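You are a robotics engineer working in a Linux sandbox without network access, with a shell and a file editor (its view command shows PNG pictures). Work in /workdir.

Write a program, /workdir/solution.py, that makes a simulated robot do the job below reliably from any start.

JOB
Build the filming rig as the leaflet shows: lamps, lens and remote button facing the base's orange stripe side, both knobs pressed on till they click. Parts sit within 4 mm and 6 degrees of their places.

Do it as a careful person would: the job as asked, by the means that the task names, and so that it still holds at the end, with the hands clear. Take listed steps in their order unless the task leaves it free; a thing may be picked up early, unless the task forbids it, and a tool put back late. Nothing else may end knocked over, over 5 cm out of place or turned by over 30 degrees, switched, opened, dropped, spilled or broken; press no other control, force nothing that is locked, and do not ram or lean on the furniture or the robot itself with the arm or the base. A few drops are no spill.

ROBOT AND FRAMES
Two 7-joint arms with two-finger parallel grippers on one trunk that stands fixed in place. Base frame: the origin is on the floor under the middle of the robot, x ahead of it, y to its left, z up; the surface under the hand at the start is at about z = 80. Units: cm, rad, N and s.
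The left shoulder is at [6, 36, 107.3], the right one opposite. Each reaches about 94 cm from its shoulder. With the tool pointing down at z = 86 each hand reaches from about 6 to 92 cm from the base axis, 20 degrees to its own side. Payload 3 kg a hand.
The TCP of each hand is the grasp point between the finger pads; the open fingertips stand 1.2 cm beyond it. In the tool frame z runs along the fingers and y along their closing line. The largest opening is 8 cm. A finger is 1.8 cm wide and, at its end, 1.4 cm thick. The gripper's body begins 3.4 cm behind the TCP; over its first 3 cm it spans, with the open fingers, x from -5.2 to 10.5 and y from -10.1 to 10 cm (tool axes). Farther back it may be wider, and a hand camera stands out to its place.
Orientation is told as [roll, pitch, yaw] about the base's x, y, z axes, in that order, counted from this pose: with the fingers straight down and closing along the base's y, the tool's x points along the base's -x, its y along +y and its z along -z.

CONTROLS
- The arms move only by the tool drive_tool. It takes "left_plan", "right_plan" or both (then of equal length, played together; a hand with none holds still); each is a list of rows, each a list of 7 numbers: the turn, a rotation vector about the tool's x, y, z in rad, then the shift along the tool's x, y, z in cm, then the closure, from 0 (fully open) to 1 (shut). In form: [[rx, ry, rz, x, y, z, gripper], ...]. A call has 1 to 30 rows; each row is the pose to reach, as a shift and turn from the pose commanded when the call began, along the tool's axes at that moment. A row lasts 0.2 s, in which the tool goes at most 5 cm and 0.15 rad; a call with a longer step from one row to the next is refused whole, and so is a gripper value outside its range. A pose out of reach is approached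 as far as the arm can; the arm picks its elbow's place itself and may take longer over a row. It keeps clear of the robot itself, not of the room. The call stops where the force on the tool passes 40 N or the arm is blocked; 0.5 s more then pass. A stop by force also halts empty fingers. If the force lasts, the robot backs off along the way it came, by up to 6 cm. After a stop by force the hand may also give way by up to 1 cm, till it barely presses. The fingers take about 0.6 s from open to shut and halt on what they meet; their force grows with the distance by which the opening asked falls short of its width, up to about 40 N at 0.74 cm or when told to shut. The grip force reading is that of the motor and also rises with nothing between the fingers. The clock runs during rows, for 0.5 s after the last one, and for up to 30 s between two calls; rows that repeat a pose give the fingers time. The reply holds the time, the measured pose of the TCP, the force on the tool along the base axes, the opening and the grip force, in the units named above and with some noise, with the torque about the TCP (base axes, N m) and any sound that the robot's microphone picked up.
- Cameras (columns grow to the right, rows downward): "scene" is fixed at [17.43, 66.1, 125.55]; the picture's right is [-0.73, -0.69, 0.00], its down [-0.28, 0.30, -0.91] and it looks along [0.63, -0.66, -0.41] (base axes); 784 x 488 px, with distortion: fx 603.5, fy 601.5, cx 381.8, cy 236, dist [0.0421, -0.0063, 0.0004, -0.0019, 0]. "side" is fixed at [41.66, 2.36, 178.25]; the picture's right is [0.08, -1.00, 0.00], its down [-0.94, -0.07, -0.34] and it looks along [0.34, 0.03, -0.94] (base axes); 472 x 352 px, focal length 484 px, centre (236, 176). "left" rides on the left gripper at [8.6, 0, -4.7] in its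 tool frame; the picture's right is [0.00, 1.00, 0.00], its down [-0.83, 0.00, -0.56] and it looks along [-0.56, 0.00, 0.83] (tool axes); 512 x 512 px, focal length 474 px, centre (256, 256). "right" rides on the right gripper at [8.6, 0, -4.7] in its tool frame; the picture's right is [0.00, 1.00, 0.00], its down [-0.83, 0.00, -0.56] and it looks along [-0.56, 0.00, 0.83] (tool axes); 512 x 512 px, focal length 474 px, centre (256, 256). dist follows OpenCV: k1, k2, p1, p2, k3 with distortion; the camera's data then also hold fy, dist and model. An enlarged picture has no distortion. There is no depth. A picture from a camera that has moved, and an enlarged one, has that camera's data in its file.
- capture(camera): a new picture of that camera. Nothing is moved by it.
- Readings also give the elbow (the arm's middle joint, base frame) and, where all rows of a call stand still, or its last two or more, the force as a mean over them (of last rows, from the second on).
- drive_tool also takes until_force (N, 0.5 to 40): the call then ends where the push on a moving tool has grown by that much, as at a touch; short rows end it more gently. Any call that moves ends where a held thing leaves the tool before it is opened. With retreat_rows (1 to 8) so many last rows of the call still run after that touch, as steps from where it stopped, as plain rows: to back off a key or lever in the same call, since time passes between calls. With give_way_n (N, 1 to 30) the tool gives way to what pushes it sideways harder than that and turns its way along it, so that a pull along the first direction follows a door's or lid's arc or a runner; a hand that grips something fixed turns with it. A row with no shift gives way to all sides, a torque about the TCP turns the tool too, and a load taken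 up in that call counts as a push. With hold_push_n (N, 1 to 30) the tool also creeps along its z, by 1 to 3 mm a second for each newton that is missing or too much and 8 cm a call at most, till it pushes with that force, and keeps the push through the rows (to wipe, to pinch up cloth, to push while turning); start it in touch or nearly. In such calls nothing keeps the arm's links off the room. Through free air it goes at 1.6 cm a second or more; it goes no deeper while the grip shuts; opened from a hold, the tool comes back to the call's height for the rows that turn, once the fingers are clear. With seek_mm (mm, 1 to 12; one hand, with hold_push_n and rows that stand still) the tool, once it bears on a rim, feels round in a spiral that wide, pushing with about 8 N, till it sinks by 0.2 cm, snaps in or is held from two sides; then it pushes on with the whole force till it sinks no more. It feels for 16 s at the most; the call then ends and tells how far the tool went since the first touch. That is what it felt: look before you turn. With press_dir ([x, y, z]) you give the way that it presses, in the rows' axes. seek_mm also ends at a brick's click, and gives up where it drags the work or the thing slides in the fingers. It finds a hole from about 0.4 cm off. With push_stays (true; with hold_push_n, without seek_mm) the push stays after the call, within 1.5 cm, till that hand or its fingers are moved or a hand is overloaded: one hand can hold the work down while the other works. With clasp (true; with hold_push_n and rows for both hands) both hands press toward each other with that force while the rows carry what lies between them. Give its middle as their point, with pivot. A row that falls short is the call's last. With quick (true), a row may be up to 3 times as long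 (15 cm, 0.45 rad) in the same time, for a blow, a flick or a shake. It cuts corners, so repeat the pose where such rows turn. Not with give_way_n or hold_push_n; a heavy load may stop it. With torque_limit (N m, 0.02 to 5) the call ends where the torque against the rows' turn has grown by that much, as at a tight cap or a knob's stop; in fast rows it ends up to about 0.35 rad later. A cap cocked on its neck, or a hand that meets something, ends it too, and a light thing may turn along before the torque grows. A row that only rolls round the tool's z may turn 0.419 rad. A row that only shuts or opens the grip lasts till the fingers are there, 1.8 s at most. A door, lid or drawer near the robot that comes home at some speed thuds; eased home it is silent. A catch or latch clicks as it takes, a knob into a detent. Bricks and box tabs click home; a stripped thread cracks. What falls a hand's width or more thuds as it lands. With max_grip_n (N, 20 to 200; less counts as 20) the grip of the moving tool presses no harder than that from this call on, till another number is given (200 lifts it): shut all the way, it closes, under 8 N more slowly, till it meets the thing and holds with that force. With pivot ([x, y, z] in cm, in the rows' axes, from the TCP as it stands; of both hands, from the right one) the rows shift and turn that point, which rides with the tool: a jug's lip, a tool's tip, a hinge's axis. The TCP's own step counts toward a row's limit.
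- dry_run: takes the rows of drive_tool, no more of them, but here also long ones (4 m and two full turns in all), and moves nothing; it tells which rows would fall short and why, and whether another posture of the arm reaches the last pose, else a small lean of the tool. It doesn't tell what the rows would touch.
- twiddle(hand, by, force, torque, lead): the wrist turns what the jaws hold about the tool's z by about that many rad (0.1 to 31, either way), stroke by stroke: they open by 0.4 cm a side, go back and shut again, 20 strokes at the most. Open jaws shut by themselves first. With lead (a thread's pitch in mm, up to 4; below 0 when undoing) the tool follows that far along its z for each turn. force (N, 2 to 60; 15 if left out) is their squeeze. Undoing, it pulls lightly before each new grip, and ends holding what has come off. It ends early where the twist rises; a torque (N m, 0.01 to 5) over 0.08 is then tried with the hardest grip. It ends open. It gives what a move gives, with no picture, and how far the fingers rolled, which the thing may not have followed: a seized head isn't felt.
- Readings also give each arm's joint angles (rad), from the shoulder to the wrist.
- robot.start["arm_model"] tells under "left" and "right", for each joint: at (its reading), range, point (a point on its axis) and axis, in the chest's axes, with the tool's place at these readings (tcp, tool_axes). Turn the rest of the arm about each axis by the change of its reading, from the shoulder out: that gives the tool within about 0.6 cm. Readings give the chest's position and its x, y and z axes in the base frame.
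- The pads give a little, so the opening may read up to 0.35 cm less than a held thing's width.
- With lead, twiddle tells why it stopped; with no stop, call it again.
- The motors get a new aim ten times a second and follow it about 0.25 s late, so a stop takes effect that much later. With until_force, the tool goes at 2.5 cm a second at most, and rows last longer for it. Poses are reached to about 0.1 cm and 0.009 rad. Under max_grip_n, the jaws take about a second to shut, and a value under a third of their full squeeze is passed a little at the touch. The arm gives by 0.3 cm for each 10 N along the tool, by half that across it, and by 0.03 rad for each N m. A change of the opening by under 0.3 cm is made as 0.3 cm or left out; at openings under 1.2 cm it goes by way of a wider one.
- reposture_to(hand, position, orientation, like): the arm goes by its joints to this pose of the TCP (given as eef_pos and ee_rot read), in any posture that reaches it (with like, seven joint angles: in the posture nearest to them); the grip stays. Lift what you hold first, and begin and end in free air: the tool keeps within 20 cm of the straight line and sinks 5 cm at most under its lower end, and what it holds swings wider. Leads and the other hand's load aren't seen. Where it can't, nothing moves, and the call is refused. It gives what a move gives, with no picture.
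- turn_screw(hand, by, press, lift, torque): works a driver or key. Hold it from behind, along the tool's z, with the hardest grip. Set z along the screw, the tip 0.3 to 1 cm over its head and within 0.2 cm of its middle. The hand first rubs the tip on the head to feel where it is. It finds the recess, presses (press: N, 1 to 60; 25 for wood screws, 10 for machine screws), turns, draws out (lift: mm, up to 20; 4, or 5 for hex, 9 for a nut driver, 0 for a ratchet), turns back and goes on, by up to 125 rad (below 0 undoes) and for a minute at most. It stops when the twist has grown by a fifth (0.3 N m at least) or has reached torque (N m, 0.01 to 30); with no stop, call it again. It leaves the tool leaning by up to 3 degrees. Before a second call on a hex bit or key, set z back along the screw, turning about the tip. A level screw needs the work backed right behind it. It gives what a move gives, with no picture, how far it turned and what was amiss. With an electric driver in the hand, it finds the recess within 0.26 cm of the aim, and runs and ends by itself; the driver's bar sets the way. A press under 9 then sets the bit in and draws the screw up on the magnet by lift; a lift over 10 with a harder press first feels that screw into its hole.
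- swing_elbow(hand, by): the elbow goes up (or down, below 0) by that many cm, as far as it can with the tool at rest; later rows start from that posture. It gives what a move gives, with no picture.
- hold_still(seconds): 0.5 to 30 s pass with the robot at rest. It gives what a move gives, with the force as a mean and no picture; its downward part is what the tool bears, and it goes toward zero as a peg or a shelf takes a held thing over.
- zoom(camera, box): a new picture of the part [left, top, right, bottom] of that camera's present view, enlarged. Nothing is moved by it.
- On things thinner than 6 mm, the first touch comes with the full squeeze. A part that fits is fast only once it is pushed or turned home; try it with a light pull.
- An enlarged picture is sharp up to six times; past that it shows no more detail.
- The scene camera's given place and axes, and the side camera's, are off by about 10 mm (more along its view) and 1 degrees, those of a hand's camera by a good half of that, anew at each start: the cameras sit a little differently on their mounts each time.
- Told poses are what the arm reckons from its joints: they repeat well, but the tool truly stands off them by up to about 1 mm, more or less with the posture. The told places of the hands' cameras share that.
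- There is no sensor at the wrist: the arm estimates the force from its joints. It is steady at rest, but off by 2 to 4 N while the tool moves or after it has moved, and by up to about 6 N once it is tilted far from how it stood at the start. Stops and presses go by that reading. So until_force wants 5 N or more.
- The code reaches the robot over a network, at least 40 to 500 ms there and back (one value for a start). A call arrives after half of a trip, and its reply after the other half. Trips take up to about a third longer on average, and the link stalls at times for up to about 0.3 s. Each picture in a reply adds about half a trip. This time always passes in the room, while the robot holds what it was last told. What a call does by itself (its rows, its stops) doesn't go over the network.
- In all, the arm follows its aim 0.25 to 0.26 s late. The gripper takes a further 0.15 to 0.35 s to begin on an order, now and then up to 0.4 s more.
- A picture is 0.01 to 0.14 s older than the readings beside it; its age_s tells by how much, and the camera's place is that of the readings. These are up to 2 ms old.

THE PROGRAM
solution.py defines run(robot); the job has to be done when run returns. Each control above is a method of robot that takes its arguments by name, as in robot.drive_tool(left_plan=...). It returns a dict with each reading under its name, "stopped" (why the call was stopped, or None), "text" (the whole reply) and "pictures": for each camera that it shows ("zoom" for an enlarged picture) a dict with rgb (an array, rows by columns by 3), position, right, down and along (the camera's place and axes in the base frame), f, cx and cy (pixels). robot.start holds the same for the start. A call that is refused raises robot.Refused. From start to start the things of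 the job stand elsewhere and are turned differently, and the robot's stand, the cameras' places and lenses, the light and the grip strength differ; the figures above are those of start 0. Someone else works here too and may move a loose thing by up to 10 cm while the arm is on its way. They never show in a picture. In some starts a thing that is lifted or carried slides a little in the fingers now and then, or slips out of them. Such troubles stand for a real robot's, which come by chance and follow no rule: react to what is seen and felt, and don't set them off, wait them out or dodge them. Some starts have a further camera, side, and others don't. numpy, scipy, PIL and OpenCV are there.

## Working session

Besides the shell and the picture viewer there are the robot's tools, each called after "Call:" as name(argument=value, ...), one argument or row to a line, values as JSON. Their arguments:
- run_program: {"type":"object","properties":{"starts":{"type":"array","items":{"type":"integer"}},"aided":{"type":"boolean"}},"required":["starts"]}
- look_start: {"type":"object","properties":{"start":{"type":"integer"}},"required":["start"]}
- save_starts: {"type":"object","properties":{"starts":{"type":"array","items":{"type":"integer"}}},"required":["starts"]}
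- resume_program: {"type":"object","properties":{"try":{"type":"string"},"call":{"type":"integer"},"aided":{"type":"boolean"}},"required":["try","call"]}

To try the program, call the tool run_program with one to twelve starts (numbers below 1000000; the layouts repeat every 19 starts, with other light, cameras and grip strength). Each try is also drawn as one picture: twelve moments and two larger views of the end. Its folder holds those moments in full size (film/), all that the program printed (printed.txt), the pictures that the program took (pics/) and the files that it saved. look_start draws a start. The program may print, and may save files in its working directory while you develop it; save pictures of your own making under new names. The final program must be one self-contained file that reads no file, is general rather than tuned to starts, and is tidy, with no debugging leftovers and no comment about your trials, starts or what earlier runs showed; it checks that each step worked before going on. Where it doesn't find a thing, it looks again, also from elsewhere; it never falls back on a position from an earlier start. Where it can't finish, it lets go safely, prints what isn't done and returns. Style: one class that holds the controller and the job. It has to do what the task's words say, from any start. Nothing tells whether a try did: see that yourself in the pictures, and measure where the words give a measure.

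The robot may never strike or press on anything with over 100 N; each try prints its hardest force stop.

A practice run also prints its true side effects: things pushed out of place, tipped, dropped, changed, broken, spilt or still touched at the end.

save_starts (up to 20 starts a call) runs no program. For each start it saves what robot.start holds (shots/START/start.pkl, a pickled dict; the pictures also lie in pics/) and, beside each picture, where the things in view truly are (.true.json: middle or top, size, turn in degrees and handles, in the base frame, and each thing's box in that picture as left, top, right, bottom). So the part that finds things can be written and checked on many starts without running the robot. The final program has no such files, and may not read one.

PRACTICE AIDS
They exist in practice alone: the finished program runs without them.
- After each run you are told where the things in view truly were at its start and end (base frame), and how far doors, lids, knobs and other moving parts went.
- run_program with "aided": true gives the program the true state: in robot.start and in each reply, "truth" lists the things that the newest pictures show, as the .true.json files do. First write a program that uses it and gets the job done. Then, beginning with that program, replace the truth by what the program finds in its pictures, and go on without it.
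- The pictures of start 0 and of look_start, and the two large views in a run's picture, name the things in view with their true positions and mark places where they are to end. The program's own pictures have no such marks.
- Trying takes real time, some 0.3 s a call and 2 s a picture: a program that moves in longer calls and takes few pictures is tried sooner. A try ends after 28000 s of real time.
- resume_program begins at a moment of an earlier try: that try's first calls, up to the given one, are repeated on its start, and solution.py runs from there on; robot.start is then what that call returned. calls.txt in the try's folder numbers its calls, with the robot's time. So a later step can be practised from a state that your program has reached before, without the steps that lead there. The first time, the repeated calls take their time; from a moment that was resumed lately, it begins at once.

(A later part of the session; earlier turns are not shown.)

Call:
run_program(
  starts=[42,55,45,48,51,52,46,53],
  aided=true,
)

```text
start 42: the program ran to its end; ended at 2569 s after 824 calls; force stops 0; side effects: none; picture: runs/021_start42/film.png
truly, at the start (base frame, cm): rig base middle [72.3, 5.0, 82.5], turned -90.0 degrees; long post middle [62.3, 25.5, 86.4], turned -90.0 degrees; long post middle [74.3, 25.5, 86.4], turned -90.0 degrees; short post middle [68.3, 25.5, 84.4], turned -90.0 degrees; lamp head middle [63.0, 34.0, 84.0], turned -90.0 degrees; battery pack middle [51.7, -22.6, 80.8], turned 131.0 degrees; orange filter middle [77.0, -16.5, 84.8], turned -90.0 degrees; lamp head middle [73.0, 34.0, 84.0], turned -90.0 degrees; battery pack middle [51.3, -13.9, 82.6], turned 162.0 degrees; blue filter middle [70.5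, -16.5, 84.8], turned -90.0 degrees; camera cradle middle [81.8, 36.0, 82.2], turned -90.0 degrees; pocket camera middle [69.9, -28.0, 82.8], turned -90.0 degrees; stick microphone middle [80.3, 25.5, 84.5], turned -90.0 degrees; microphone windshield middle [78.8, -28.0, 82.6], turned -90.0 degrees; shutter remote middle [63.8, -16.5, 83.5], turned -90.0 degrees; lamp knob middle [62.3, 41.0, 81.2], turned -90.0 degrees
truly, at the end (base frame, cm): rig base middle [72.3, 5.0, 82.5], turned -90.0 degrees; long post middle [74.2, -6.0, 87.6], turned -90.0 degrees; long post middle [74.2, 16.0, 87.6], turned 90.0 degrees; short post middle [74.1, 5.0, 85.6], turned 0.0 degrees; lamp head middle [75.2, -6.0, 94.4], turned -90.0 degrees; battery pack middle [76.7, 16.0, 93.8], turned -90.0 degrees; orange filter middle [73.1, 16.0, 95.3], turned -90.0 degrees; lamp head middle [75.2, 16.0, 94.4], turned -90.0 degrees; battery pack middle [76.7, -6.1, 93.8], turned 90.0 degrees; blue filter middle [73.4, -5.0, 98.7], turned -77.0 degrees; camera cradle middle [74.1, 5.0, 89.0], turned -89.0 degrees; pocket camera middle [73.7, 5.0, 91.9], turned -89.0 degrees; stick microphone middle [69.7, 10.6, 85.7], turned -103.0 degrees; microphone windshield middle [69.6, 10.6, 88.7], turned -136.0 degrees; shutter remote middle [69.7, -0.6, 84.7], turned -90.0 degrees; lamp knob middle [62.3, 41.0, 81.2], turned -90.0 degrees
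Setback: the remote slipped out of the fingers.
Setback: the short post slipped out of the fingers.
Setback: the short post slipped out of the fingers.
Setback: the long post slipped out of the fingers.
Setback: no grasp brings the long post to its place.
Setback: no grasp brings the long post to its place.
Setback: the camera slipped out of the fingers.
Setback: the right hand was stopped on its way.
Setback: the knob or the right lamp is not where it was.
Stopped: the blue filter is not to be found.
Not done: blue filter, right knob, left knob.
time 2569.2 done 13

start 55: the program ran to its end; ended at 5166 s after 2023 calls; force stops 1, the hardest at 40 N; side effects: none; picture: runs/021_start55/film.png
truly, at the start (base frame, cm): rig base middle [77.3, -5.0, 82.5], turned -90.0 degrees; long post middle [67.3, 15.5, 86.4], turned -90.0 degrees; long post middle [79.3, 15.5, 86.4], turned -90.0 degrees; short post middle [73.3, 15.5, 84.4], turned -90.0 degrees; lamp head middle [68.0, 24.0, 84.0], turned -90.0 degrees; battery pack middle [57.3, -25.2, 82.6], turned -33.0 degrees; orange filter middle [82.0, -26.5, 84.8], turned -90.0 degrees; lamp head middle [78.0, 24.0, 84.0], turned -90.0 degrees; battery pack middle [53.8, -34.1, 82.6], turned 151.0 degrees; blue filter middle [75.5, -26.5, 84.8], turned -90.0 degrees; camera cradle middle [86.8, 26.0, 82.2], turned -90.0 degrees; pocket camera middle [74.9, -38.0, 82.8], turned -90.0 degrees; stick microphone middle [85.3, 15.5, 84.5], turned -90.0 degrees; microphone windshield middle [83.8, -38.0, 82.6], turned -90.0 degrees; shutter remote middle [68.8, -26.5, 83.5], turned -90.0 degrees; lamp knob middle [67.3, 31.0, 81.2], turned -90.0 degrees
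truly, at the end (base frame, cm): rig base middle [77.3, -5.0, 82.5], turned -90.0 degrees; long post middle [79.2, -16.0, 87.6], turned -90.0 degrees; long post middle [79.2, 6.0, 87.6], turned -90.0 degrees; short post middle [79.1, -5.0, 85.6], turned -180.0 degrees; lamp head middle [80.1, 6.0, 94.4], turned -90.0 degrees; battery pack middle [81.7, -15.9, 93.8], turned -90.0 degrees; orange filter middle [78.1, 5.9, 95.3], turned -90.0 degrees; lamp head middle [80.1, -16.0, 94.4], turned -90.0 degrees; battery pack middle [81.6, 6.0, 93.8], turned -90.0 degrees; blue filter middle [78.1, -16.0, 95.3], turned -90.0 degrees; camera cradle middle [79.1, -5.0, 89.0], turned -89.0 degrees; pocket camera middle [78.8, -5.0, 91.9], turned -89.0 degrees; stick microphone middle [74.7, 0.6, 85.7], turned -89.0 degrees; microphone windshield middle [74.7, 0.7, 88.7], turned -60.0 degrees; shutter remote middle [74.7, -10.6, 84.7], turned -90.0 degrees; lamp knob middle [79.8, -16.0, 97.9], turned -142.0 degrees
Setback: the long post slipped out of the fingers.
Setback: the short post slipped out of the fingers.
Setback: the cradle slipped out of the fingers.
Setback: the lamp slipped out of the fingers.
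Setback: the blue filter slipped out of the fingers.
Setback: the knob slipped out of the fingers.
Stopped: too many setbacks.
Not done: left knob.
time 5165.4 done 15

start 45: the program ran to its end; ended at 1645 s after 545 calls; force stops 0; side effects: none; picture: runs/021_start45/film.png
truly, at the start (base frame, cm): rig base middle [67.3, -10.0, 82.5], turned -90.0 degrees; long post middle [57.3, 10.5, 86.4], turned -90.0 degrees; long post middle [69.3, 10.5, 86.4], turned -90.0 degrees; short post middle [63.3, 10.5, 84.4], turned -90.0 degrees; lamp head middle [44.8, 3.7, 83.5], turned 134.0 degrees; battery pack middle [36.6, -32.7, 82.6], turned -55.0 degrees; orange filter middle [72.0, -31.5, 84.8], turned -90.0 degrees; lamp head middle [68.0, 19.0, 84.0], turned -90.0 degrees; battery pack middle [56.8, -46.0, 83.1], turned -90.0 degrees; blue filter middle [65.5, -31.5, 84.8], turned -90.0 degrees; camera cradle middle [76.8, 21.0, 82.2], turned -90.0 degrees; pocket camera middle [64.9, -43.0, 82.8], turned -90.0 degrees; stick microphone middle [75.3, 10.5, 84.5], turned -90.0 degrees; microphone windshield middle [73.8, -43.0, 82.6], turned -90.0 degrees; shutter remote middle [58.8, -31.5, 83.5], turned -90.0 degrees; lamp knob middle [57.3, 26.0, 81.2], turned -90.0 degrees
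truly, at the end (base frame, cm): rig base middle [67.3, -10.0, 82.5], turned -90.0 degrees; long post middle [69.2, -21.0, 87.6], turned -180.0 degrees; long post middle [69.2, 1.0, 87.6], turned -90.0 degrees; short post middle [69.1, -10.0, 85.6], turned -180.0 degrees; lamp head middle [70.2, -21.0, 94.4], turned -90.0 degrees; battery pack middle [71.6, 1.0, 93.8], turned -90.0 degrees; orange filter middle [68.0, 1.0, 95.3], turned -90.0 degrees; lamp head middle [70.1, 1.0, 94.4], turned -90.0 degrees; battery pack middle [71.6, -21.0, 93.8], turned -90.0 degrees; blue filter middle [68.1, -21.0, 95.3], turned 90.0 degrees; camera cradle middle [69.1, -10.0, 89.0], turned 90.0 degrees; pocket camera middle [68.8, -10.0, 91.9], turned -90.0 degrees; stick microphone middle [64.7, -4.4, 85.7], turned -81.0 degrees; microphone windshield middle [64.7, -4.4, 88.7], turned 16.0 degrees; shutter remote middle [64.7, -15.6, 84.7], turned -90.0 degrees; lamp knob middle [69.8, -21.0, 97.9], turned -143.0 degrees
Setback: the windshield slipped out of the fingers.
Setback: the right hand was stopped on its way.
Setback: the long post slipped out of the fingers.
Setback: the cradle slipped out of the fingers.
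Setback: the lamp slipped out of the fingers.
Setback: the knob or the right lamp is not where it was.
Setback: no grasp brings the blue filter to its place.
The rig is built.
time 1644.9 done 16

start 48: the program did not end by itself; ended at 47 s after 26 calls; force stops 0; side effects: none; picture: runs/021_start48/film.png
truly, at the start (base frame, cm): rig base middle [72.3, -5.0, 82.5], turned -90.0 degrees; long post middle [62.3, 15.5, 86.4], turned -90.0 degrees; long post middle [74.3, 15.5, 86.4], turned -90.0 degrees; short post middle [68.3, 15.5, 84.4], turned -90.0 degrees; lamp head middle [63.0, 24.0, 84.0], turned -90.0 degrees; battery pack middle [61.8, -35.0, 83.1], turned -90.0 degrees; orange filter middle [77.0, -26.5, 84.8], turned -90.0 degrees; lamp head middle [73.0, 24.0, 84.0], turned -90.0 degrees; battery pack middle [61.8, -41.0, 83.1], turned -90.0 degrees; blue filter middle [70.5, -26.5, 84.8], turned -90.0 degrees; camera cradle middle [81.8, 26.0, 82.2], turned -90.0 degrees; pocket camera middle [69.9, -38.0, 82.8], turned -90.0 degrees; stick microphone middle [80.3, 15.5, 84.5], turned -90.0 degrees; microphone windshield middle [78.8, -38.0, 82.6], turned -90.0 degrees; shutter remote middle [63.8, -26.5, 83.5], turned -90.0 degrees; lamp knob middle [62.3, 31.0, 81.2], turned -90.0 degrees
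truly, at the end (base frame, cm): rig base middle [72.3, -5.0, 82.5], turned -90.0 degrees; long post middle [62.3, 15.5, 86.4], turned -90.0 degrees; long post middle [74.3, 15.5, 86.4], turned -90.0 degrees; short post middle [68.3, 15.5, 84.4], turned -90.0 degrees; lamp head middle [63.0, 24.0, 84.0], turned -90.0 degrees; battery pack middle [61.8, -35.0, 83.1], turned -90.0 degrees; orange filter middle [77.0, -26.5, 84.8], turned -90.0 degrees; lamp head middle [73.0, 24.0, 84.0], turned -90.0 degrees; battery pack middle [61.8, -41.0, 83.1], turned -90.0 degrees; blue filter middle [70.5, -26.5, 84.8], turned -90.0 degrees; camera cradle middle [81.8, 26.0, 82.2], turned -90.0 degrees; pocket camera middle [69.9, -38.0, 82.8], turned -90.0 degrees; stick microphone middle [80.3, 15.5, 84.5], turned -90.0 degrees; microphone windshield middle [78.8, -38.0, 82.6], turned -90.0 degrees; shutter remote middle [63.8, -26.5, 83.5], turned -90.0 degrees; lamp knob middle [62.3, 31.0, 81.2], turned -90.0 degrees

start 51: the program ran to its end; ended at 1762 s after 479 calls; force stops 0; side effects: none; picture: runs/021_start51/film.png
truly, at the start (base frame, cm): rig base middle [77.3, 5.0, 82.5], turned -90.0 degrees; long post middle [67.3, 25.5, 86.4], turned -90.0 degrees; long post middle [79.3, 25.5, 86.4], turned -90.0 degrees; short post middle [73.3, 25.5, 84.4], turned -90.0 degrees; lamp head middle [68.0, 34.0, 84.0], turned -90.0 degrees; battery pack middle [66.8, -25.0, 83.1], turned -90.0 degrees; orange filter middle [82.0, -16.5, 84.8], turned -90.0 degrees; lamp head middle [78.0, 34.0, 84.0], turned -90.0 degrees; battery pack middle [66.8, -31.0, 83.1], turned -90.0 degrees; blue filter middle [75.5, -16.5, 84.8], turned -90.0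 degrees; camera cradle middle [86.8, 36.0, 82.2], turned -90.0 degrees; pocket camera middle [74.9, -28.0, 82.8], turned -90.0 degrees; stick microphone middle [85.3, 25.5, 84.5], turned -90.0 degrees; microphone windshield middle [83.8, -28.0, 82.6], turned -90.0 degrees; shutter remote middle [68.8, -16.5, 83.5], turned -90.0 degrees; lamp knob middle [67.3, 41.0, 81.2], turned -90.0 degrees
truly, at the end (base frame, cm): rig base middle [77.3, 5.0, 82.5], turned -90.0 degrees; long post middle [67.3, 25.5, 86.4], turned -90.0 degrees; long post middle [79.3, 25.5, 86.4], turned -90.0 degrees; short post middle [73.3, 25.5, 84.4], turned -90.0 degrees; lamp head middle [68.0, 34.0, 84.0], turned -90.0 degrees; battery pack middle [66.8, -25.0, 83.1], turned -90.0 degrees; orange filter middle [82.0, -16.5, 84.8], turned -90.0 degrees; lamp head middle [78.0, 34.0, 84.0], turned -90.0 degrees; battery pack middle [66.8, -31.0, 83.1], turned -90.0 degrees; blue filter middle [75.5, -16.5, 84.8], turned -90.0 degrees; camera cradle middle [86.8, 36.0, 82.2], turned -90.0 degrees; pocket camera middle [74.9, -28.0, 82.8], turned -90.0 degrees; stick microphone middle [74.7, 10.6, 85.7], turned -92.0 degrees; microphone windshield middle [76.5, -11.7, 83.3], turned -121.0 degrees; shutter remote middle [74.7, -0.6, 84.7], turned -90.0 degrees; lamp knob middle [67.3, 41.0, 81.2], turned -90.0 degrees
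Setback: the microphone slipped out of the fingers.
Setback: the remote slipped out of the fingers.
Setback: the windshield slipped out of the fingers.
Setback: no grasp brings the windshield to its place.
Setback: no grasp brings the windshield to its place.
Setback: no grasp brings the windshield to its place.
Setback: no grasp brings the windshield to its place.
Stopped: the windshield is not to be found.
Not done: windshield, right post, short post, left post, cradle, camera, right lamp, left lamp, right battery, left battery, orange filter, blue filter, right knob, left knob.
time 1762.1 done 2

start 52: the program ran to its end; ended at 1503 s after 482 calls; force stops 0; side effects: none; picture: runs/021_start52/film.png
truly, at the start (base frame, cm): rig base middle [72.3, 0.0, 82.5], turned -90.0 degrees; long post middle [62.3, 20.5, 86.4], turned -90.0 degrees; long post middle [74.3, 20.5, 86.4], turned -90.0 degrees; short post middle [68.3, 20.5, 84.4], turned -90.0 degrees; lamp head middle [63.0, 29.0, 84.0], turned -90.0 degrees; battery pack middle [61.8, -30.0, 83.1], turned -90.0 degrees; orange filter middle [77.0, -21.5, 84.8], turned -90.0 degrees; lamp head middle [73.0, 29.0, 84.0], turned -90.0 degrees; battery pack middle [50.6, -28.4, 82.6], turned -73.0 degrees; blue filter middle [70.5, -21.5, 84.8], turned -90.0 degrees; camera cradle middle [81.8, 31.0, 82.2], turned -90.0 degrees; pocket camera middle [69.9, -33.0, 82.8], turned -90.0 degrees; stick microphone middle [80.3, 20.5, 84.5], turned -90.0 degrees; microphone windshield middle [78.8, -33.0, 82.6], turned -90.0 degrees; shutter remote middle [63.8, -21.5, 83.5], turned -90.0 degrees; lamp knob middle [62.3, 36.0, 81.2], turned -90.0 degrees
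truly, at the end (base frame, cm): rig base middle [72.3, 0.0, 82.5], turned -90.0 degrees; long post middle [74.2, 11.0, 87.6], turned 0.0 degrees; long post middle [74.2, -11.0, 87.6], turned -90.0 degrees; short post middle [74.1, 0.0, 85.6], turned -90.0 degrees; lamp head middle [75.1, -11.0, 94.4], turned -90.0 degrees; battery pack middle [76.7, 11.0, 93.8], turned -90.0 degrees; orange filter middle [73.1, 10.9, 95.3], turned -90.0 degrees; lamp head middle [75.1, 10.9, 94.4], turned -90.0 degrees; battery pack middle [76.7, -11.1, 93.8], turned -90.0 degrees; blue filter middle [73.1, -11.1, 95.3], turned -90.0 degrees; camera cradle middle [74.1, -0.1, 89.0], turned -89.0 degrees; pocket camera middle [73.8, -0.1, 91.9], turned -89.0 degrees; stick microphone middle [69.7, 5.6, 85.7], turned -139.0 degrees; microphone windshield middle [69.7, 5.6, 88.7], turned 143.0 degrees; shutter remote middle [69.8, -5.7, 84.7], turned -90.0 degrees; lamp knob middle [74.8, 10.9, 97.9], turned -93.0 degrees
Setback: the remote slipped out of the fingers.
Setback: the windshield slipped out of the fingers.
Setback: the long post slipped out of the fingers.
Setback: the short post slipped out of the fingers.
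The rig is built.
time 1503.1 done 16

start 46: the program ran to its end; ended at 2926 s after 839 calls; force stops 2, the hardest at 40 N; side effects: none; picture: runs/021_start46/film.png
truly, at the start (base frame, cm): rig base middle [67.3, 5.0, 82.5], turned -90.0 degrees; long post middle [57.3, 25.5, 86.4], turned -90.0 degrees; long post middle [69.3, 25.5, 86.4], turned -90.0 degrees; short post middle [63.3, 25.5, 84.4], turned -90.0 degrees; lamp head middle [58.0, 34.0, 84.0], turned -90.0 degrees; battery pack middle [47.6, -16.2, 82.6], turned -90.0 degrees; orange filter middle [72.0, -16.5, 84.8], turned -90.0 degrees; lamp head middle [68.0, 34.0, 84.0], turned -90.0 degrees; battery pack middle [56.8, -31.0, 83.1], turned -90.0 degrees; blue filter middle [65.5, -16.5, 84.8], turned -90.0 degrees; camera cradle middle [76.8, 36.0, 82.2], turned -90.0 degrees; pocket camera middle [64.9, -28.0, 82.8], turned -90.0 degrees; stick microphone middle [75.3, 25.5, 84.5], turned -90.0 degrees; microphone windshield middle [73.8, -28.0, 82.6], turned -90.0 degrees; shutter remote middle [58.8, -16.5, 83.5], turned -90.0 degrees; lamp knob middle [57.3, 41.0, 81.2], turned -90.0 degrees
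truly, at the end (base frame, cm): rig base middle [67.3, 5.0, 82.5], turned -90.0 degrees; long post middle [69.2, 16.0, 87.6], turned -90.0 degrees; long post middle [69.2, -6.0, 87.6], turned -90.0 degrees; short post middle [69.1, 5.0, 85.6], turned 180.0 degrees; lamp head middle [69.9, 16.0, 94.4], turned -90.0 degrees; battery pack middle [71.5, 16.0, 93.8], turned -90.0 degrees; orange filter middle [78.9, 5.7, 80.8], turned -99.0 degrees; lamp head middle [70.1, -6.0, 94.4], turned -90.0 degrees; battery pack middle [71.6, -6.0, 93.8], turned -90.0 degrees; blue filter middle [65.6, -16.5, 84.8], turned -90.0 degrees; camera cradle middle [69.1, 5.0, 89.0], turned -91.0 degrees; pocket camera middle [68.7, 5.1, 91.9], turned -91.0 degrees; stick microphone middle [64.7, 10.6, 85.7], turned -90.0 degrees; microphone windshield middle [64.7, 10.6, 88.7], turned -45.0 degrees; shutter remote middle [64.7, -0.7, 84.7], turned -90.0 degrees; lamp knob middle [57.3, 41.0, 81.2], turned -90.0 degrees
Setback: the remote slipped out of the fingers.
Setback: the remote slipped out of the fingers.
Setback: the short post slipped out of the fingers.
Setback: the camera slipped out of the fingers.
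Setback: the battery slipped out of the fingers.
Setback: the battery slipped out of the fingers.
Setback: the orange filter slipped out of the fingers.
Setback: no grasp brings the orange filter to its place.
Setback: no grasp brings the orange filter to its place.
Setback: no grasp brings the orange filter to its place.
Stopped: the orange filter is not to be found.
Not done: orange filter, blue filter, right knob, left knob.
time 2926.3 done 12

start 53: the program did not end by itself; ended at 46 s after 26 calls; force stops 0; side effects: none; picture: runs/021_start53/film.png
truly, at the start (base frame, cm): rig base middle [67.3, -5.0, 82.5], turned -90.0 degrees; long post middle [57.3, 15.5, 86.4], turned -90.0 degrees; long post middle [69.3, 15.5, 86.4], turned -90.0 degrees; short post middle [63.3, 15.5, 84.4], turned -90.0 degrees; lamp head middle [58.0, 24.0, 84.0], turned -90.0 degrees; battery pack middle [56.8, -35.0, 83.1], turned -90.0 degrees; orange filter middle [72.0, -26.5, 84.8], turned -90.0 degrees; lamp head middle [68.0, 24.0, 84.0], turned -90.0 degrees; battery pack middle [42.3, -26.1, 82.6], turned -97.0 degrees; blue filter middle [65.5, -26.5, 84.8], turned -90.0 degrees; camera cradle middle [76.8, 26.0, 82.2], turned -90.0 degrees; pocket camera middle [64.9, -38.0, 82.8], turned -90.0 degrees; stick microphone middle [75.3, 15.5, 84.5], turned -90.0 degrees; microphone windshield middle [73.8, -38.0, 82.6], turned -90.0 degrees; shutter remote middle [58.8, -26.5, 83.5], turned -90.0 degrees; lamp knob middle [49.4, 30.8, 81.0], turned 88.0 degrees
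truly, at the end (base frame, cm): rig base middle [67.3, -5.0, 82.5], turned -90.0 degrees; long post middle [57.3, 15.5, 86.4], turned -90.0 degrees; long post middle [69.3, 15.5, 86.4], turned -90.0 degrees; short post middle [63.3, 15.5, 84.4], turned -90.0 degrees; lamp head middle [58.0, 24.0, 84.0], turned -90.0 degrees; battery pack middle [56.8, -35.0, 83.1], turned -90.0 degrees; orange filter middle [72.0, -26.5, 84.8], turned -90.0 degrees; lamp head middle [68.0, 24.0, 84.0], turned -90.0 degrees; battery pack middle [42.3, -26.1, 82.6], turned -97.0 degrees; blue filter middle [65.5, -26.5, 84.8], turned -90.0 degrees; camera cradle middle [76.8, 26.0, 82.2], turned -90.0 degrees; pocket camera middle [64.9, -38.0, 82.8], turned -90.0 degrees; stick microphone middle [75.3, 15.5, 84.5], turned -90.0 degrees; microphone windshield middle [73.8, -38.0, 82.6], turned -90.0 degrees; shutter remote middle [58.8, -26.5, 83.5], turned -90.0 degrees; lamp knob middle [49.4, 30.8, 81.0], turned 88.0 degrees
```

```bash
cd /workdir; ls -la runs/021_start48 runs/021_start53; tail -5 runs/021_start48/trace.txt | cut -c1-250; cat runs/021_start48/printed.txt | tail; tail -3 runs/021_start48/calls.txt | cut -c1-200; free -m; nproc
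```

```text
runs/021_start48:
total 1360
drwxr-xr-x  4 agent agent    4096 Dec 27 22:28 .
drwxr-xr-x 74 agent agent    4096 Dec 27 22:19 ..
-rw-r--r--  1 agent agent     460 Jan  1  1970 calls.txt
drwxr-xr-x  2 agent agent    4096 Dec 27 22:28 film
-rw-r--r--  1 agent agent 1261984 Jan  1  1970 film.png
drwxr-xr-x  2 agent agent    4096 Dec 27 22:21 pics
-rw-r--r--  1 agent agent       0 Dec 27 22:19 printed.txt
-rw-r--r--  1 agent agent  100012 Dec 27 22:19 solution.py
-rw-r--r--  1 agent agent    1948 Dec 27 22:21 trace.txt

runs/021_start53:
total 1372
drwxr-xr-x  4 agent agent    4096 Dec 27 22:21 .
drwxr-xr-x 74 agent agent    4096 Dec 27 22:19 ..
-rw-r--r--  1 agent agent     460 Jan  1  1970 calls.txt
drwxr-xr-x  2 agent agent    4096 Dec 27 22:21 film
-rw-r--r--  1 agent agent 1275081 Jan  1  1970 film.png
drwxr-xr-x  2 agent agent    4096 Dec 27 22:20 pics
-rw-r--r--  1 agent agent       0 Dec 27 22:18 printed.txt
-rw-r--r--  1 agent agent  100012 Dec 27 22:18 solution.py
-rw-r--r--  1 agent agent    1944 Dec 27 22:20 trace.txt
[  39.4 c22] picture 9
[  39.4 c23] drive r 9  [64.9, -42.62, 112.0] F [0.7, 1.7, 0.4] w 7.99 j [-0.5, 0.1, 0.4, 1.8, -0.0, 1.2, -1.2] 
[  42.4 c24] picture 10
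[  42.4 c25] drive r 16  [59.23, -23.9, 112.04] F [2.9, 0.5, 0.0] w 7.99 j [-0.3, -0.0, 0.5, 2.0, 0.0, 1.2, 0.8] 
[  46.7 c26] picture 11
24 42.4 s zoom
25 46.7 s drive_tool
26 46.8 s zoom
               total        used        free      shared  buff/cache   available
Mem:            3984         241        3841          13          52        3743
Swap:              0           0           0
2
```

```bash
cd /workdir; for s in 42 55; do echo == $s; grep -nE "PLAN|DONE|EXC in adv|FOUND|DROP" runs/021_start$s/trace.txt | cut -c1-170 | awk 'NR<=75' | grep -vE "DONE" | tail -48; done
```

```text
== 42
163:[ 257.7 c88] PLAN remote right cost 1.1 w3  [0.  0.  4.2] [0. 0.] 44 19.3 -> [ 0. -0.] 0 7.7 cpu 0.3
238:[ 296.6 c107] PLAN windshield right cost 0.9 w3.4  [0.  0.  3.3] [ 5. -5.] 45 9.2 -> [ 0. -7.] 0 3.7 cpu 0.2
278:[ 334.9 c123] PLAN right post left cost 0.8 w1.58  [0.  0.  9.3] [-0. -7.] -1 25.6 -> [ 0. -7.] 0 2.6 cpu 0.9
311:[ 360.5 c138] PLAN short post left cost 1.0 w1.58  [0.  0.  5.9] [ 1. -8.] 1 20.0 -> [-7. -0.] -90 6.8 cpu 0.6
321:[ 371.9 c145] DROP short post row 3
324:[ 374.4 c145] EXC in advance RuntimeError('the short post slipped out of the fingers')
375:[ 438.5 c164] FOUND short post [68.56 19.44 82.86] [ -25.2  112.5 -111.1] cpu 66 err [ 0.06 -0.06 -0.04] tilt 90/90
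376:[ 438.5 c165] PLAN short post left cost 35.7 w1.58 STATION [54.  3. 81.] [-1.29  0.    1.95] [ 1. -1.] -63 15.3 -> [0. 0.] -45 23.9 cpu 5.2
400:[ 499.9 c180] PLAN short post right cost 7.3 w1.58 STATION [52.  5. 80.] [0.7 0.  5.9] [-32. -32.] 135 16.9 -> [ 32. -32.] 45 30.1 cpu 4.9
411:[ 513.4 c187] EXC in advance RuntimeError('the short post slipped out of the fingers')
464:[ 589.0 c208] FOUND short post [51.45  5.34 80.72] [85.  35.3 35.8] cpu 63 err [ 0.15 -0.06 -0.08] tilt 90/90
466:[ 622.0 c210] PLAN short post right cost 7.3 w1.58 STATION [52.  5. 80.] [0.7 0.  5.9] [-31. -32.] 135 16.9 -> [ 32. -32.] 45 30.1 cpu 4.7
500:[ 663.7 c227] PLAN short post left cost 0.6 w1.58  [0.  0.  5.9] [0. 0.] -46 25.6 -> [ 0. -0.] -90 5.8 cpu 0.9
577:[ 699.8 c246] PLAN left post left cost 0.5 w1.58  [0.  0.  9.3] [ 0. -0.] 2 11.4 -> [-0. -0.] 0 9.5 cpu 0.4
587:[ 716.7 c253] DROP long post row 4
590:[ 719.8 c253] EXC in advance RuntimeError('the long post slipped out of the fingers')
702:[ 902.5 c291] FOUND long post [66.59 27.13 81.65] [ 4.6 90.   4.5] cpu 169 err [-9.81 12.53 -7.45] tilt 31/90 BIG
709:[ 945.1 c296] EXC in advance RuntimeError('no grasp brings the long post to its place')
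848:[1219.0 c349] FOUND long post [85.89 20.11 81.32] [-55.6 -86.2 -86.7] cpu 228 err [ 9.49  5.51 -7.78] tilt 31/89 BIG
855:[1262.3 c354] EXC in advance RuntimeError('no grasp brings the long post to its place')
914:[1345.2 c376] FOUND long post [74.61 11.52 85.12] [ 68.3 -65.5  74.6] cpu 60 err [ 0.11  0.12 -0.18] tilt 90/86
915:[1345.2 c377] PLAN left post left cost 10.6 w1.58 STATION [52. 16. 80.] [-0.779  0.     7.65 ] [-34.  -3.] -87 12.1 -> [60. -0.] -90 19.0 cpu 7.7
946:[1401.5 c391] PLAN left post left cost 0.5 w1.58  [0.  0.  9.3] [-1. -0.] 0 31.1 -> [ 0. -0.] 0 9.6 cpu 0.3
968:[1417.9 c400] PLAN left post left cost 0.2 w1.58  [ 0.106  0.008 11.58 ] [-0. -0.] 0 8.7 -> [-0.  1.] 0 8.9 cpu 0.1
1043:[1443.5 c413] PLAN cradle left cost 1.1 w6.2  [0.  0.  3.4] [0. 0.] 0 4.7 -> [-0. -0.] 0 5.8 cpu 0.9
1086:[1483.8 c429] PLAN camera right cost 1.6 w5.38  [0.  0.  3.4] [-0. -7.] 0 18.1 -> [ 0. -7.] 1 3.1 cpu 0.6
1097:[1495.1 c436] DROP camera row 6
1100:[1498.1 c436] EXC in advance RuntimeError('the camera slipped out of the fingers')
1171:[1577.1 c458] FOUND camera [ 67.34 -10.87  82.79] [ 63.9 -97.4  73.8] cpu 71 err [ 0.14 -0.07 -0.21] tilt 106/104
1172:[1577.1 c459] PLAN camera right cost 29.5 w5.38 STATION [53.  7. 82.] [0.869 0.    2.067] [ -3. -20.] 82 20.2 -> [-11.  11.] 45 13.4 cpu 6.3
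1202:[1631.8 c473] PLAN camera right cost 6.1 w5.38 STATION [62. 16. 80.] [0.  0.  3.4] [ 17. -17.] 45 27.0 -> [ -0. -66.] 180 13.2 cpu 2.9
1236:[1673.8 c491] PLAN camera left cost 1.0 w5.38  [0.  0.  3.4] [-0.  0.] 0 21.3 -> [0. 1.] -179 5.1 cpu 0.5
1343:[1718.9 c512] PLAN right lamp left cost 0.9 w5.6  [0. 0. 5.] [-0. -7.] 0 26.7 -> [-0. -7.] -1 2.3 cpu 0.9
1388:[1755.3 c527] PLAN left lamp left cost 0.5 w5.6  [0. 0. 5.] [0. 0.] 0 14.3 -> [ 0. -0.] 0 9.1 cpu 0.6
1435:[1799.7 c543] PLAN right battery right cost 1.6 w3.8  [0.7 0.  4.3] [ 0. -0.] 72 29.7 -> [0. 0.] -1 3.0 cpu 8.5
1481:[1829.3 c558] PLAN left battery right cost 8.1 w3.8 STATION [52.  5. 80.] [0.7 0.  4.3] [ 16. -18.] 41 39.9 -> [-47. -47.] 135 15.5 cpu 8.0
1508:[1879.9 c575] PLAN left battery left cost 1.2 w3.8  [0.7 0.  4.3] [0. 0.] -45 24.7 -> [-0.  0.] 0 6.3 cpu 1.0
1555:[1916.3 c591] PLAN orange filter right cost 5.5 w0.3  [0.  0.8 7.9] [33. -0.] 87 9.2 -> [34.  0.] 90 2.4 cpu 1.8
1575:[1931.2 c600] PLAN orange filter right cost 7.2 w0.3 STATION blue filter [0.007 0.808 7.925] [34.  0.] 90 0.7 -> [34. -0.] 90 11.3 cpu 1.0
1586:[1936.2 c603] PLAN orange filter right cost 7.7 w0.3 STATION blue filter [0.004 0.808 7.937] [34. -0.] 90 9.1 -> [34.  3.] 89 9.6 cpu 0.9
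1617:[1963.0 c613] PLAN orange filter left cost 2.8 w2.4  [0.  0.  7.5] [ -0. -12.] 0 4.0 -> [ -0. -12.] 0 13.4 cpu 1.4
1659:[1999.1 c629] PLAN blue filter right cost 2.3 w0.3  [0.  0.  7.9] [-0.  7.] 90 10.1 -> [-0.  3.] 90 4.8 cpu 1.5
1681:[2012.8 c638] PLAN blue filter right cost 1.6 w0.3  [-0.006 -0.877  9.144] [-0.  3.] 90 1.6 -> [-11.   3.] 90 2.2 cpu 0.5
1709:[2038.9 c646] EXC in advance RuntimeError('the right hand was stopped on its way')
1712:[2040.7 c648] PLAN blue filter right cost 3.3 w0.3  [-0.021 -0.892  9.133] [-17.   4.] 90 0.8 -> [-10.   3.] 90 2.5 cpu 0.7
1750:[2084.6 c660] PLAN right knob left cost 2.2 w1.8  [0.  0.  1.7] [ -1. -15.] -4 22.6 -> [  0. -14.] 0 3.4 cpu 2.2
1799:[2117.3 c677] EXC in advance RuntimeError('the knob or the right lamp is not where it was')
2056:[2566.4 c823] EXC in advance LookupError('the blue filter is not to be found')
== 55
379:[ 410.9 c152] PLAN short post left cost 3.8 w1.58  [0.  0.  6.6] [ -0. -23.] 0 13.7 -> [-24.  -0.] -90 0.6 cpu 1.8
467:[ 479.0 c171] PLAN left post left cost 0.7 w1.58  [0.  0.  9.3] [ 0. -7.] 1 7.1 -> [-0. -7.] 0 3.9 cpu 0.3
504:[ 507.8 c186] PLAN cradle left cost 3.4 w6.2  [0. 0. 3.] [ -0. -15.] -180 3.9 -> [  0. -15.] -180 1.3 cpu 2.0
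515:[ 526.8 c194] DROP cradle row 2
518:[ 529.1 c194] EXC in advance RuntimeError('the cradle slipped out of the fingers')
587:[ 594.2 c214] FOUND cradle [86.74 25.5  82.18] [  0.2   0.  180. ] cpu 52 err [ 0.04 -0.1  -0.02] tilt 0/0
588:[ 594.2 c215] PLAN cradle left cost 3.5 w6.2  [0.  0.  3.4] [ -0. -15.] -180 4.0 -> [  0. -15.] -178 1.2 cpu 2.3
689:[ 683.4 c237] PLAN camera right cost 1.4 w5.38  [0.  0.  3.4] [-0. -7.] 0 13.6 -> [ 0. -6.] 1 2.8 cpu 0.6
731:[ 719.1 c253] PLAN right lamp left cost 2.2 w5.6 STATION [66. -5. 80.] [0. 0. 5.] [-0.  0.] 0 8.3 -> [ 0. -0.] 0 7.7 cpu 3.6
758:[ 750.1 c268] PLAN right lamp right cost 0.6 w5.6  [0. 0. 5.] [-0. -0.] 0 12.7 -> [ 0. -0.] 4 4.3 cpu 2.7
812:[ 804.8 c286] PLAN left lamp left cost 0.7 w5.6  [0. 0. 5.] [-0. -7.] 0 20.6 -> [-0. -7.] 0 3.6 cpu 1.1
825:[ 817.1 c293] EXC in advance RuntimeError('the lamp slipped out of the fingers')
902:[ 892.2 c312] FOUND lamp [67.19 23.81 83.96] [-0.1  0.  -0.8] cpu 98 err [-0.01 -0.09 -0.04] tilt 0/0
903:[ 892.2 c313] PLAN left lamp left cost 0.7 w5.6  [0. 0. 5.] [-0. -7.] -1 21.3 -> [ 0. -7.] 0 3.6 cpu 0.8
1015:[ 982.1 c334] PLAN right battery right cost 1.8 w3.8  [0.7 0.  4.3] [ 6. -4.] 57 29.4 -> [ 0. -7.] 3 4.2 cpu 2.0
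1057:[1010.8 c349] PLAN left battery right cost 5.5 w1.6 STATION [57. -5. 80.] [0.  0.  4.2] [-0.  0.] -29 32.7 -> [ 0. -0.] 45 21.3 cpu 3.6
1080:[1045.0 c364] PLAN left battery left cost 3.1 w3.8  [0.7 0.  4.6] [-11. -11.] -45 19.6 -> [ -0. -15.] 0 3.4 cpu 4.7
1111:[1063.6 c375] PLAN left battery left cost 5.2 w3.8 STATION [57. -5. 80.] [0.454 0.003 4.9  ] [ -0. -15.] -1 2.6 -> [-20. -20.] -45 23.1 cpu 2.1
1126:[1080.1 c383] PLAN left battery left cost 3.1 w3.8  [0.7 0.  4.6] [-11. -10.] -46 19.5 -> [ -0. -15.] -1 3.4 cpu 4.3
1170:[1116.8 c399] PLAN orange filter right cost 5.5 w0.3  [ 0.  -0.8  7.9] [34.  3.] 88 3.3 -> [34. -0.] 89 2.7 cpu 1.4
1209:[1144.9 c414] PLAN blue filter right cost 2.2 w0.3  [0.  0.  7.9] [-0.  4.] 90 8.8 -> [-0.  0.] 92 5.1 cpu 1.1
1219:[1156.3 c420] EXC in advance RuntimeError('the blue filter slipped out of the fingers')
1306:[1226.4 c440] FOUND blue filter [ 75.86 -26.63  84.71] [ 10.9  -0.1 179.6] cpu 64 err [ 0.16 -0.13 -0.09] tilt 7/7
1307:[1226.4 c441] PLAN blue filter right cost 2.5 w0.3  [0.  0.  7.9] [0. 7.] 90 7.1 -> [-0.  3.] 90 3.4 cpu 2.2
1421:[1329.3 c462] PLAN right knob left cost 3.8 w1.8 STATION [57.  6. 80.] [0.  0.  1.7] [-0. -0.] -10 19.1 -> [ 0. -0.] -30 21.6 cpu 8.7
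1446:[1359.1 c477] PLAN right knob right cost 1.6 w1.8  [0.  0.  1.7] [ 3. -6.] 30 16.5 -> [-0. -4.] 0 4.4 cpu 5.3
1492:[1393.8 c494] PLAN left knob left cost 2.2 w1.8  [0.  0.  1.7] [ 0. -7.] 3 15.4 -> [-0. -4.] 0 1.3 cpu 1.0
1502:[1403.1 c501] DROP knob row 1
1505:[1405.0 c501] EXC in advance RuntimeError('the knob slipped out of the fingers')
1595:[1455.2 c520] FOUND knob [76.41 20.81 81.4 ] [  7.7 -19.   43.9] cpu 26 err [ -3.39  36.81 -16.5 ] tilt 3/20 BIG
1596:[1455.2 c521] PLAN left knob left cost 2.6 w1.8  [0.  0.  1.7] [ -0. -10.] -107 12.0 -> [ -0. -11.] -1 3.9 cpu 0.9
1631:[1515.9 c538] FOUND knob [76.41 20.79 81.34] [-59.5 -75.  -59.6] cpu 32 err [ -3.39  36.79 -16.56] tilt 3/90 BIG
1632:[1515.9 c539] PLAN left knob left cost 28.0 w1.8 STATION [57.  5. 81.] [0.62 0.   1.45] [0. 0.] -77 8.8 -> [ 0. -0.] -45 22.3 cpu 13.1
1663:[1567.5 c553] PLAN left knob left cost 27.9 w1.8 STATION [57.  5. 81.] [0.62 0.   1.45] [-0. -0.] -45 22.4 -> [ 0. -0.] -45 22.3 cpu 15.3
1698:[1602.0 c567] PLAN left knob left cost 27.9 w1.8 STATION [57.  5. 81.] [0.62 0.   1.45] [-0. -0.] -45 22.3 -> [ 0. -0.] -45 22.3 cpu 16.7
1733:[1638.1 c581] PLAN left knob left cost 27.9 w1.8 STATION [57.  5. 81.] [0.62 0.   1.45] [-0. -0.] -45 22.4 -> [ 0. -0.] -45 22.3 cpu 14.6
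1768:[1671.9 c595] PLAN left knob left cost 27.9 w1.8 STATION [57.  5. 81.] [0.62 0.   1.45] [-0. -0.] -45 22.3 -> [ 0. -0.] -45 22.3 cpu 16.3
1803:[1707.3 c609] PLAN left knob left cost 27.9 w1.8 STATION [57.  5. 81.] [0.62 0.   1.45] [-0. -0.] -45 22.4 -> [ 0. -0.] -45 22.3 cpu 13.9
1834:[1739.9 c623] PLAN left knob left cost 27.9 w1.8 STATION [57.  5. 81.] [0.62 0.   1.45] [-0. -0.] -45 22.4 -> [ 0. -0.] -45 22.3 cpu 13.2
1869:[1771.4 c637] PLAN left knob left cost 27.9 w1.8 STATION [57.  5. 81.] [0.62 0.   1.45] [-0. -0.] -45 22.4 -> [ 0. -0.] -45 22.3 cpu 15.7
1904:[1806.5 c651] PLAN left knob left cost 27.9 w1.8 STATION [57.  5. 81.] [0.62 0.   1.45] [-0. -0.] -45 22.4 -> [ 0. -0.] -45 22.3 cpu 16.2
1939:[1842.1 c665] PLAN left knob left cost 27.9 w1.8 STATION [57.  5. 81.] [0.62 0.   1.45] [-0. -0.] -45 22.3 -> [ 0. -0.] -45 22.3 cpu 16.7
1974:[1877.7 c679] PLAN left knob left cost 27.9 w1.8 STATION [57.  5. 81.] [0.62 0.   1.45] [-0. -0.] -45 22.4 -> [ 0. -0.] -45 22.3 cpu 16.2
2009:[1913.2 c693] PLAN left knob left cost 27.9 w1.8 STATION [57.  5. 81.] [0.62 0.   1.45] [-0. -0.] -45 22.3 -> [ 0. -0.] -45 22.3 cpu 16.2
2044:[1948.7 c707] PLAN left knob left cost 27.9 w1.8 STATION [57.  5. 81.] [0.62 0.   1.45] [-0. -0.] -45 22.4 -> [ 0. -0.] -45 22.3 cpu 15.8
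2079:[1983.7 c721] PLAN left knob left cost 27.9 w1.8 STATION [57.  5. 81.] [0.62 0.   1.45] [-0. -0.] -45 22.4 -> [ 0. -0.] -45 22.3 cpu 16.1
2110:[2019.3 c735] PLAN left knob left cost 27.9 w1.8 STATION [57.  5. 81.] [0.62 0.   1.45] [-0. -0.] -45 22.4 -> [ 0. -0.] -45 22.3 cpu 16.6
2145:[2054.7 c749] PLAN left knob left cost 27.9 w1.8 STATION [57.  5. 81.] [0.62 0.   1.45] [-0. -0.] -45 22.3 -> [ 0. -0.] -45 22.3 cpu 15.8
```

```bash
cd /workdir; ls; wc -l src/*.py; cat build.sh; free -m; nproc; ls runs | tail -30
```

```text
build.sh
dev
mont.py
pics
runs
shots
solution.py
src
src_017
src_018
src_020
start0
v
   88 src/a_geometry.py
  220 src/b_shapes.py
  332 src/c_vision.py
  206 src/d_plan.py
  788 src/e_job.py
 1634 total
#!/bin/bash
# ./build.sh final | ./build.sh [number or list of steps whose part the harness lets fall] ["('run', call)" to resume from]
cd /workdir
cat src/[a-e]_*.py > solution.py
[ "$1" = final ] || sed "s/DROPSPEC/${1:-0}/; s/RESUMESPEC/${2:-None}/" dev/harness.py >> solution.py
python3 -c "import ast;ast.parse(open('solution.py').read())" && wc -l solution.py
               total        used        free      shared  buff/cache   available
Mem:            3984         243        3836          13          56        3740
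Swap:              0           0           0
2
016_start2
016_start3
016_start4
017_start0
017_start16
017_start18
017_start2
017_start3
017_start6
018_start1
018_start14
018_start17
018_start4
018_start5
018_start8
019_start5
020_start10
020_start13
020_start14
020_start17
020_start4
020_start7
021_start42
021_start45
021_start46
021_start48
021_start51
021_start52
021_start53
021_start55
```

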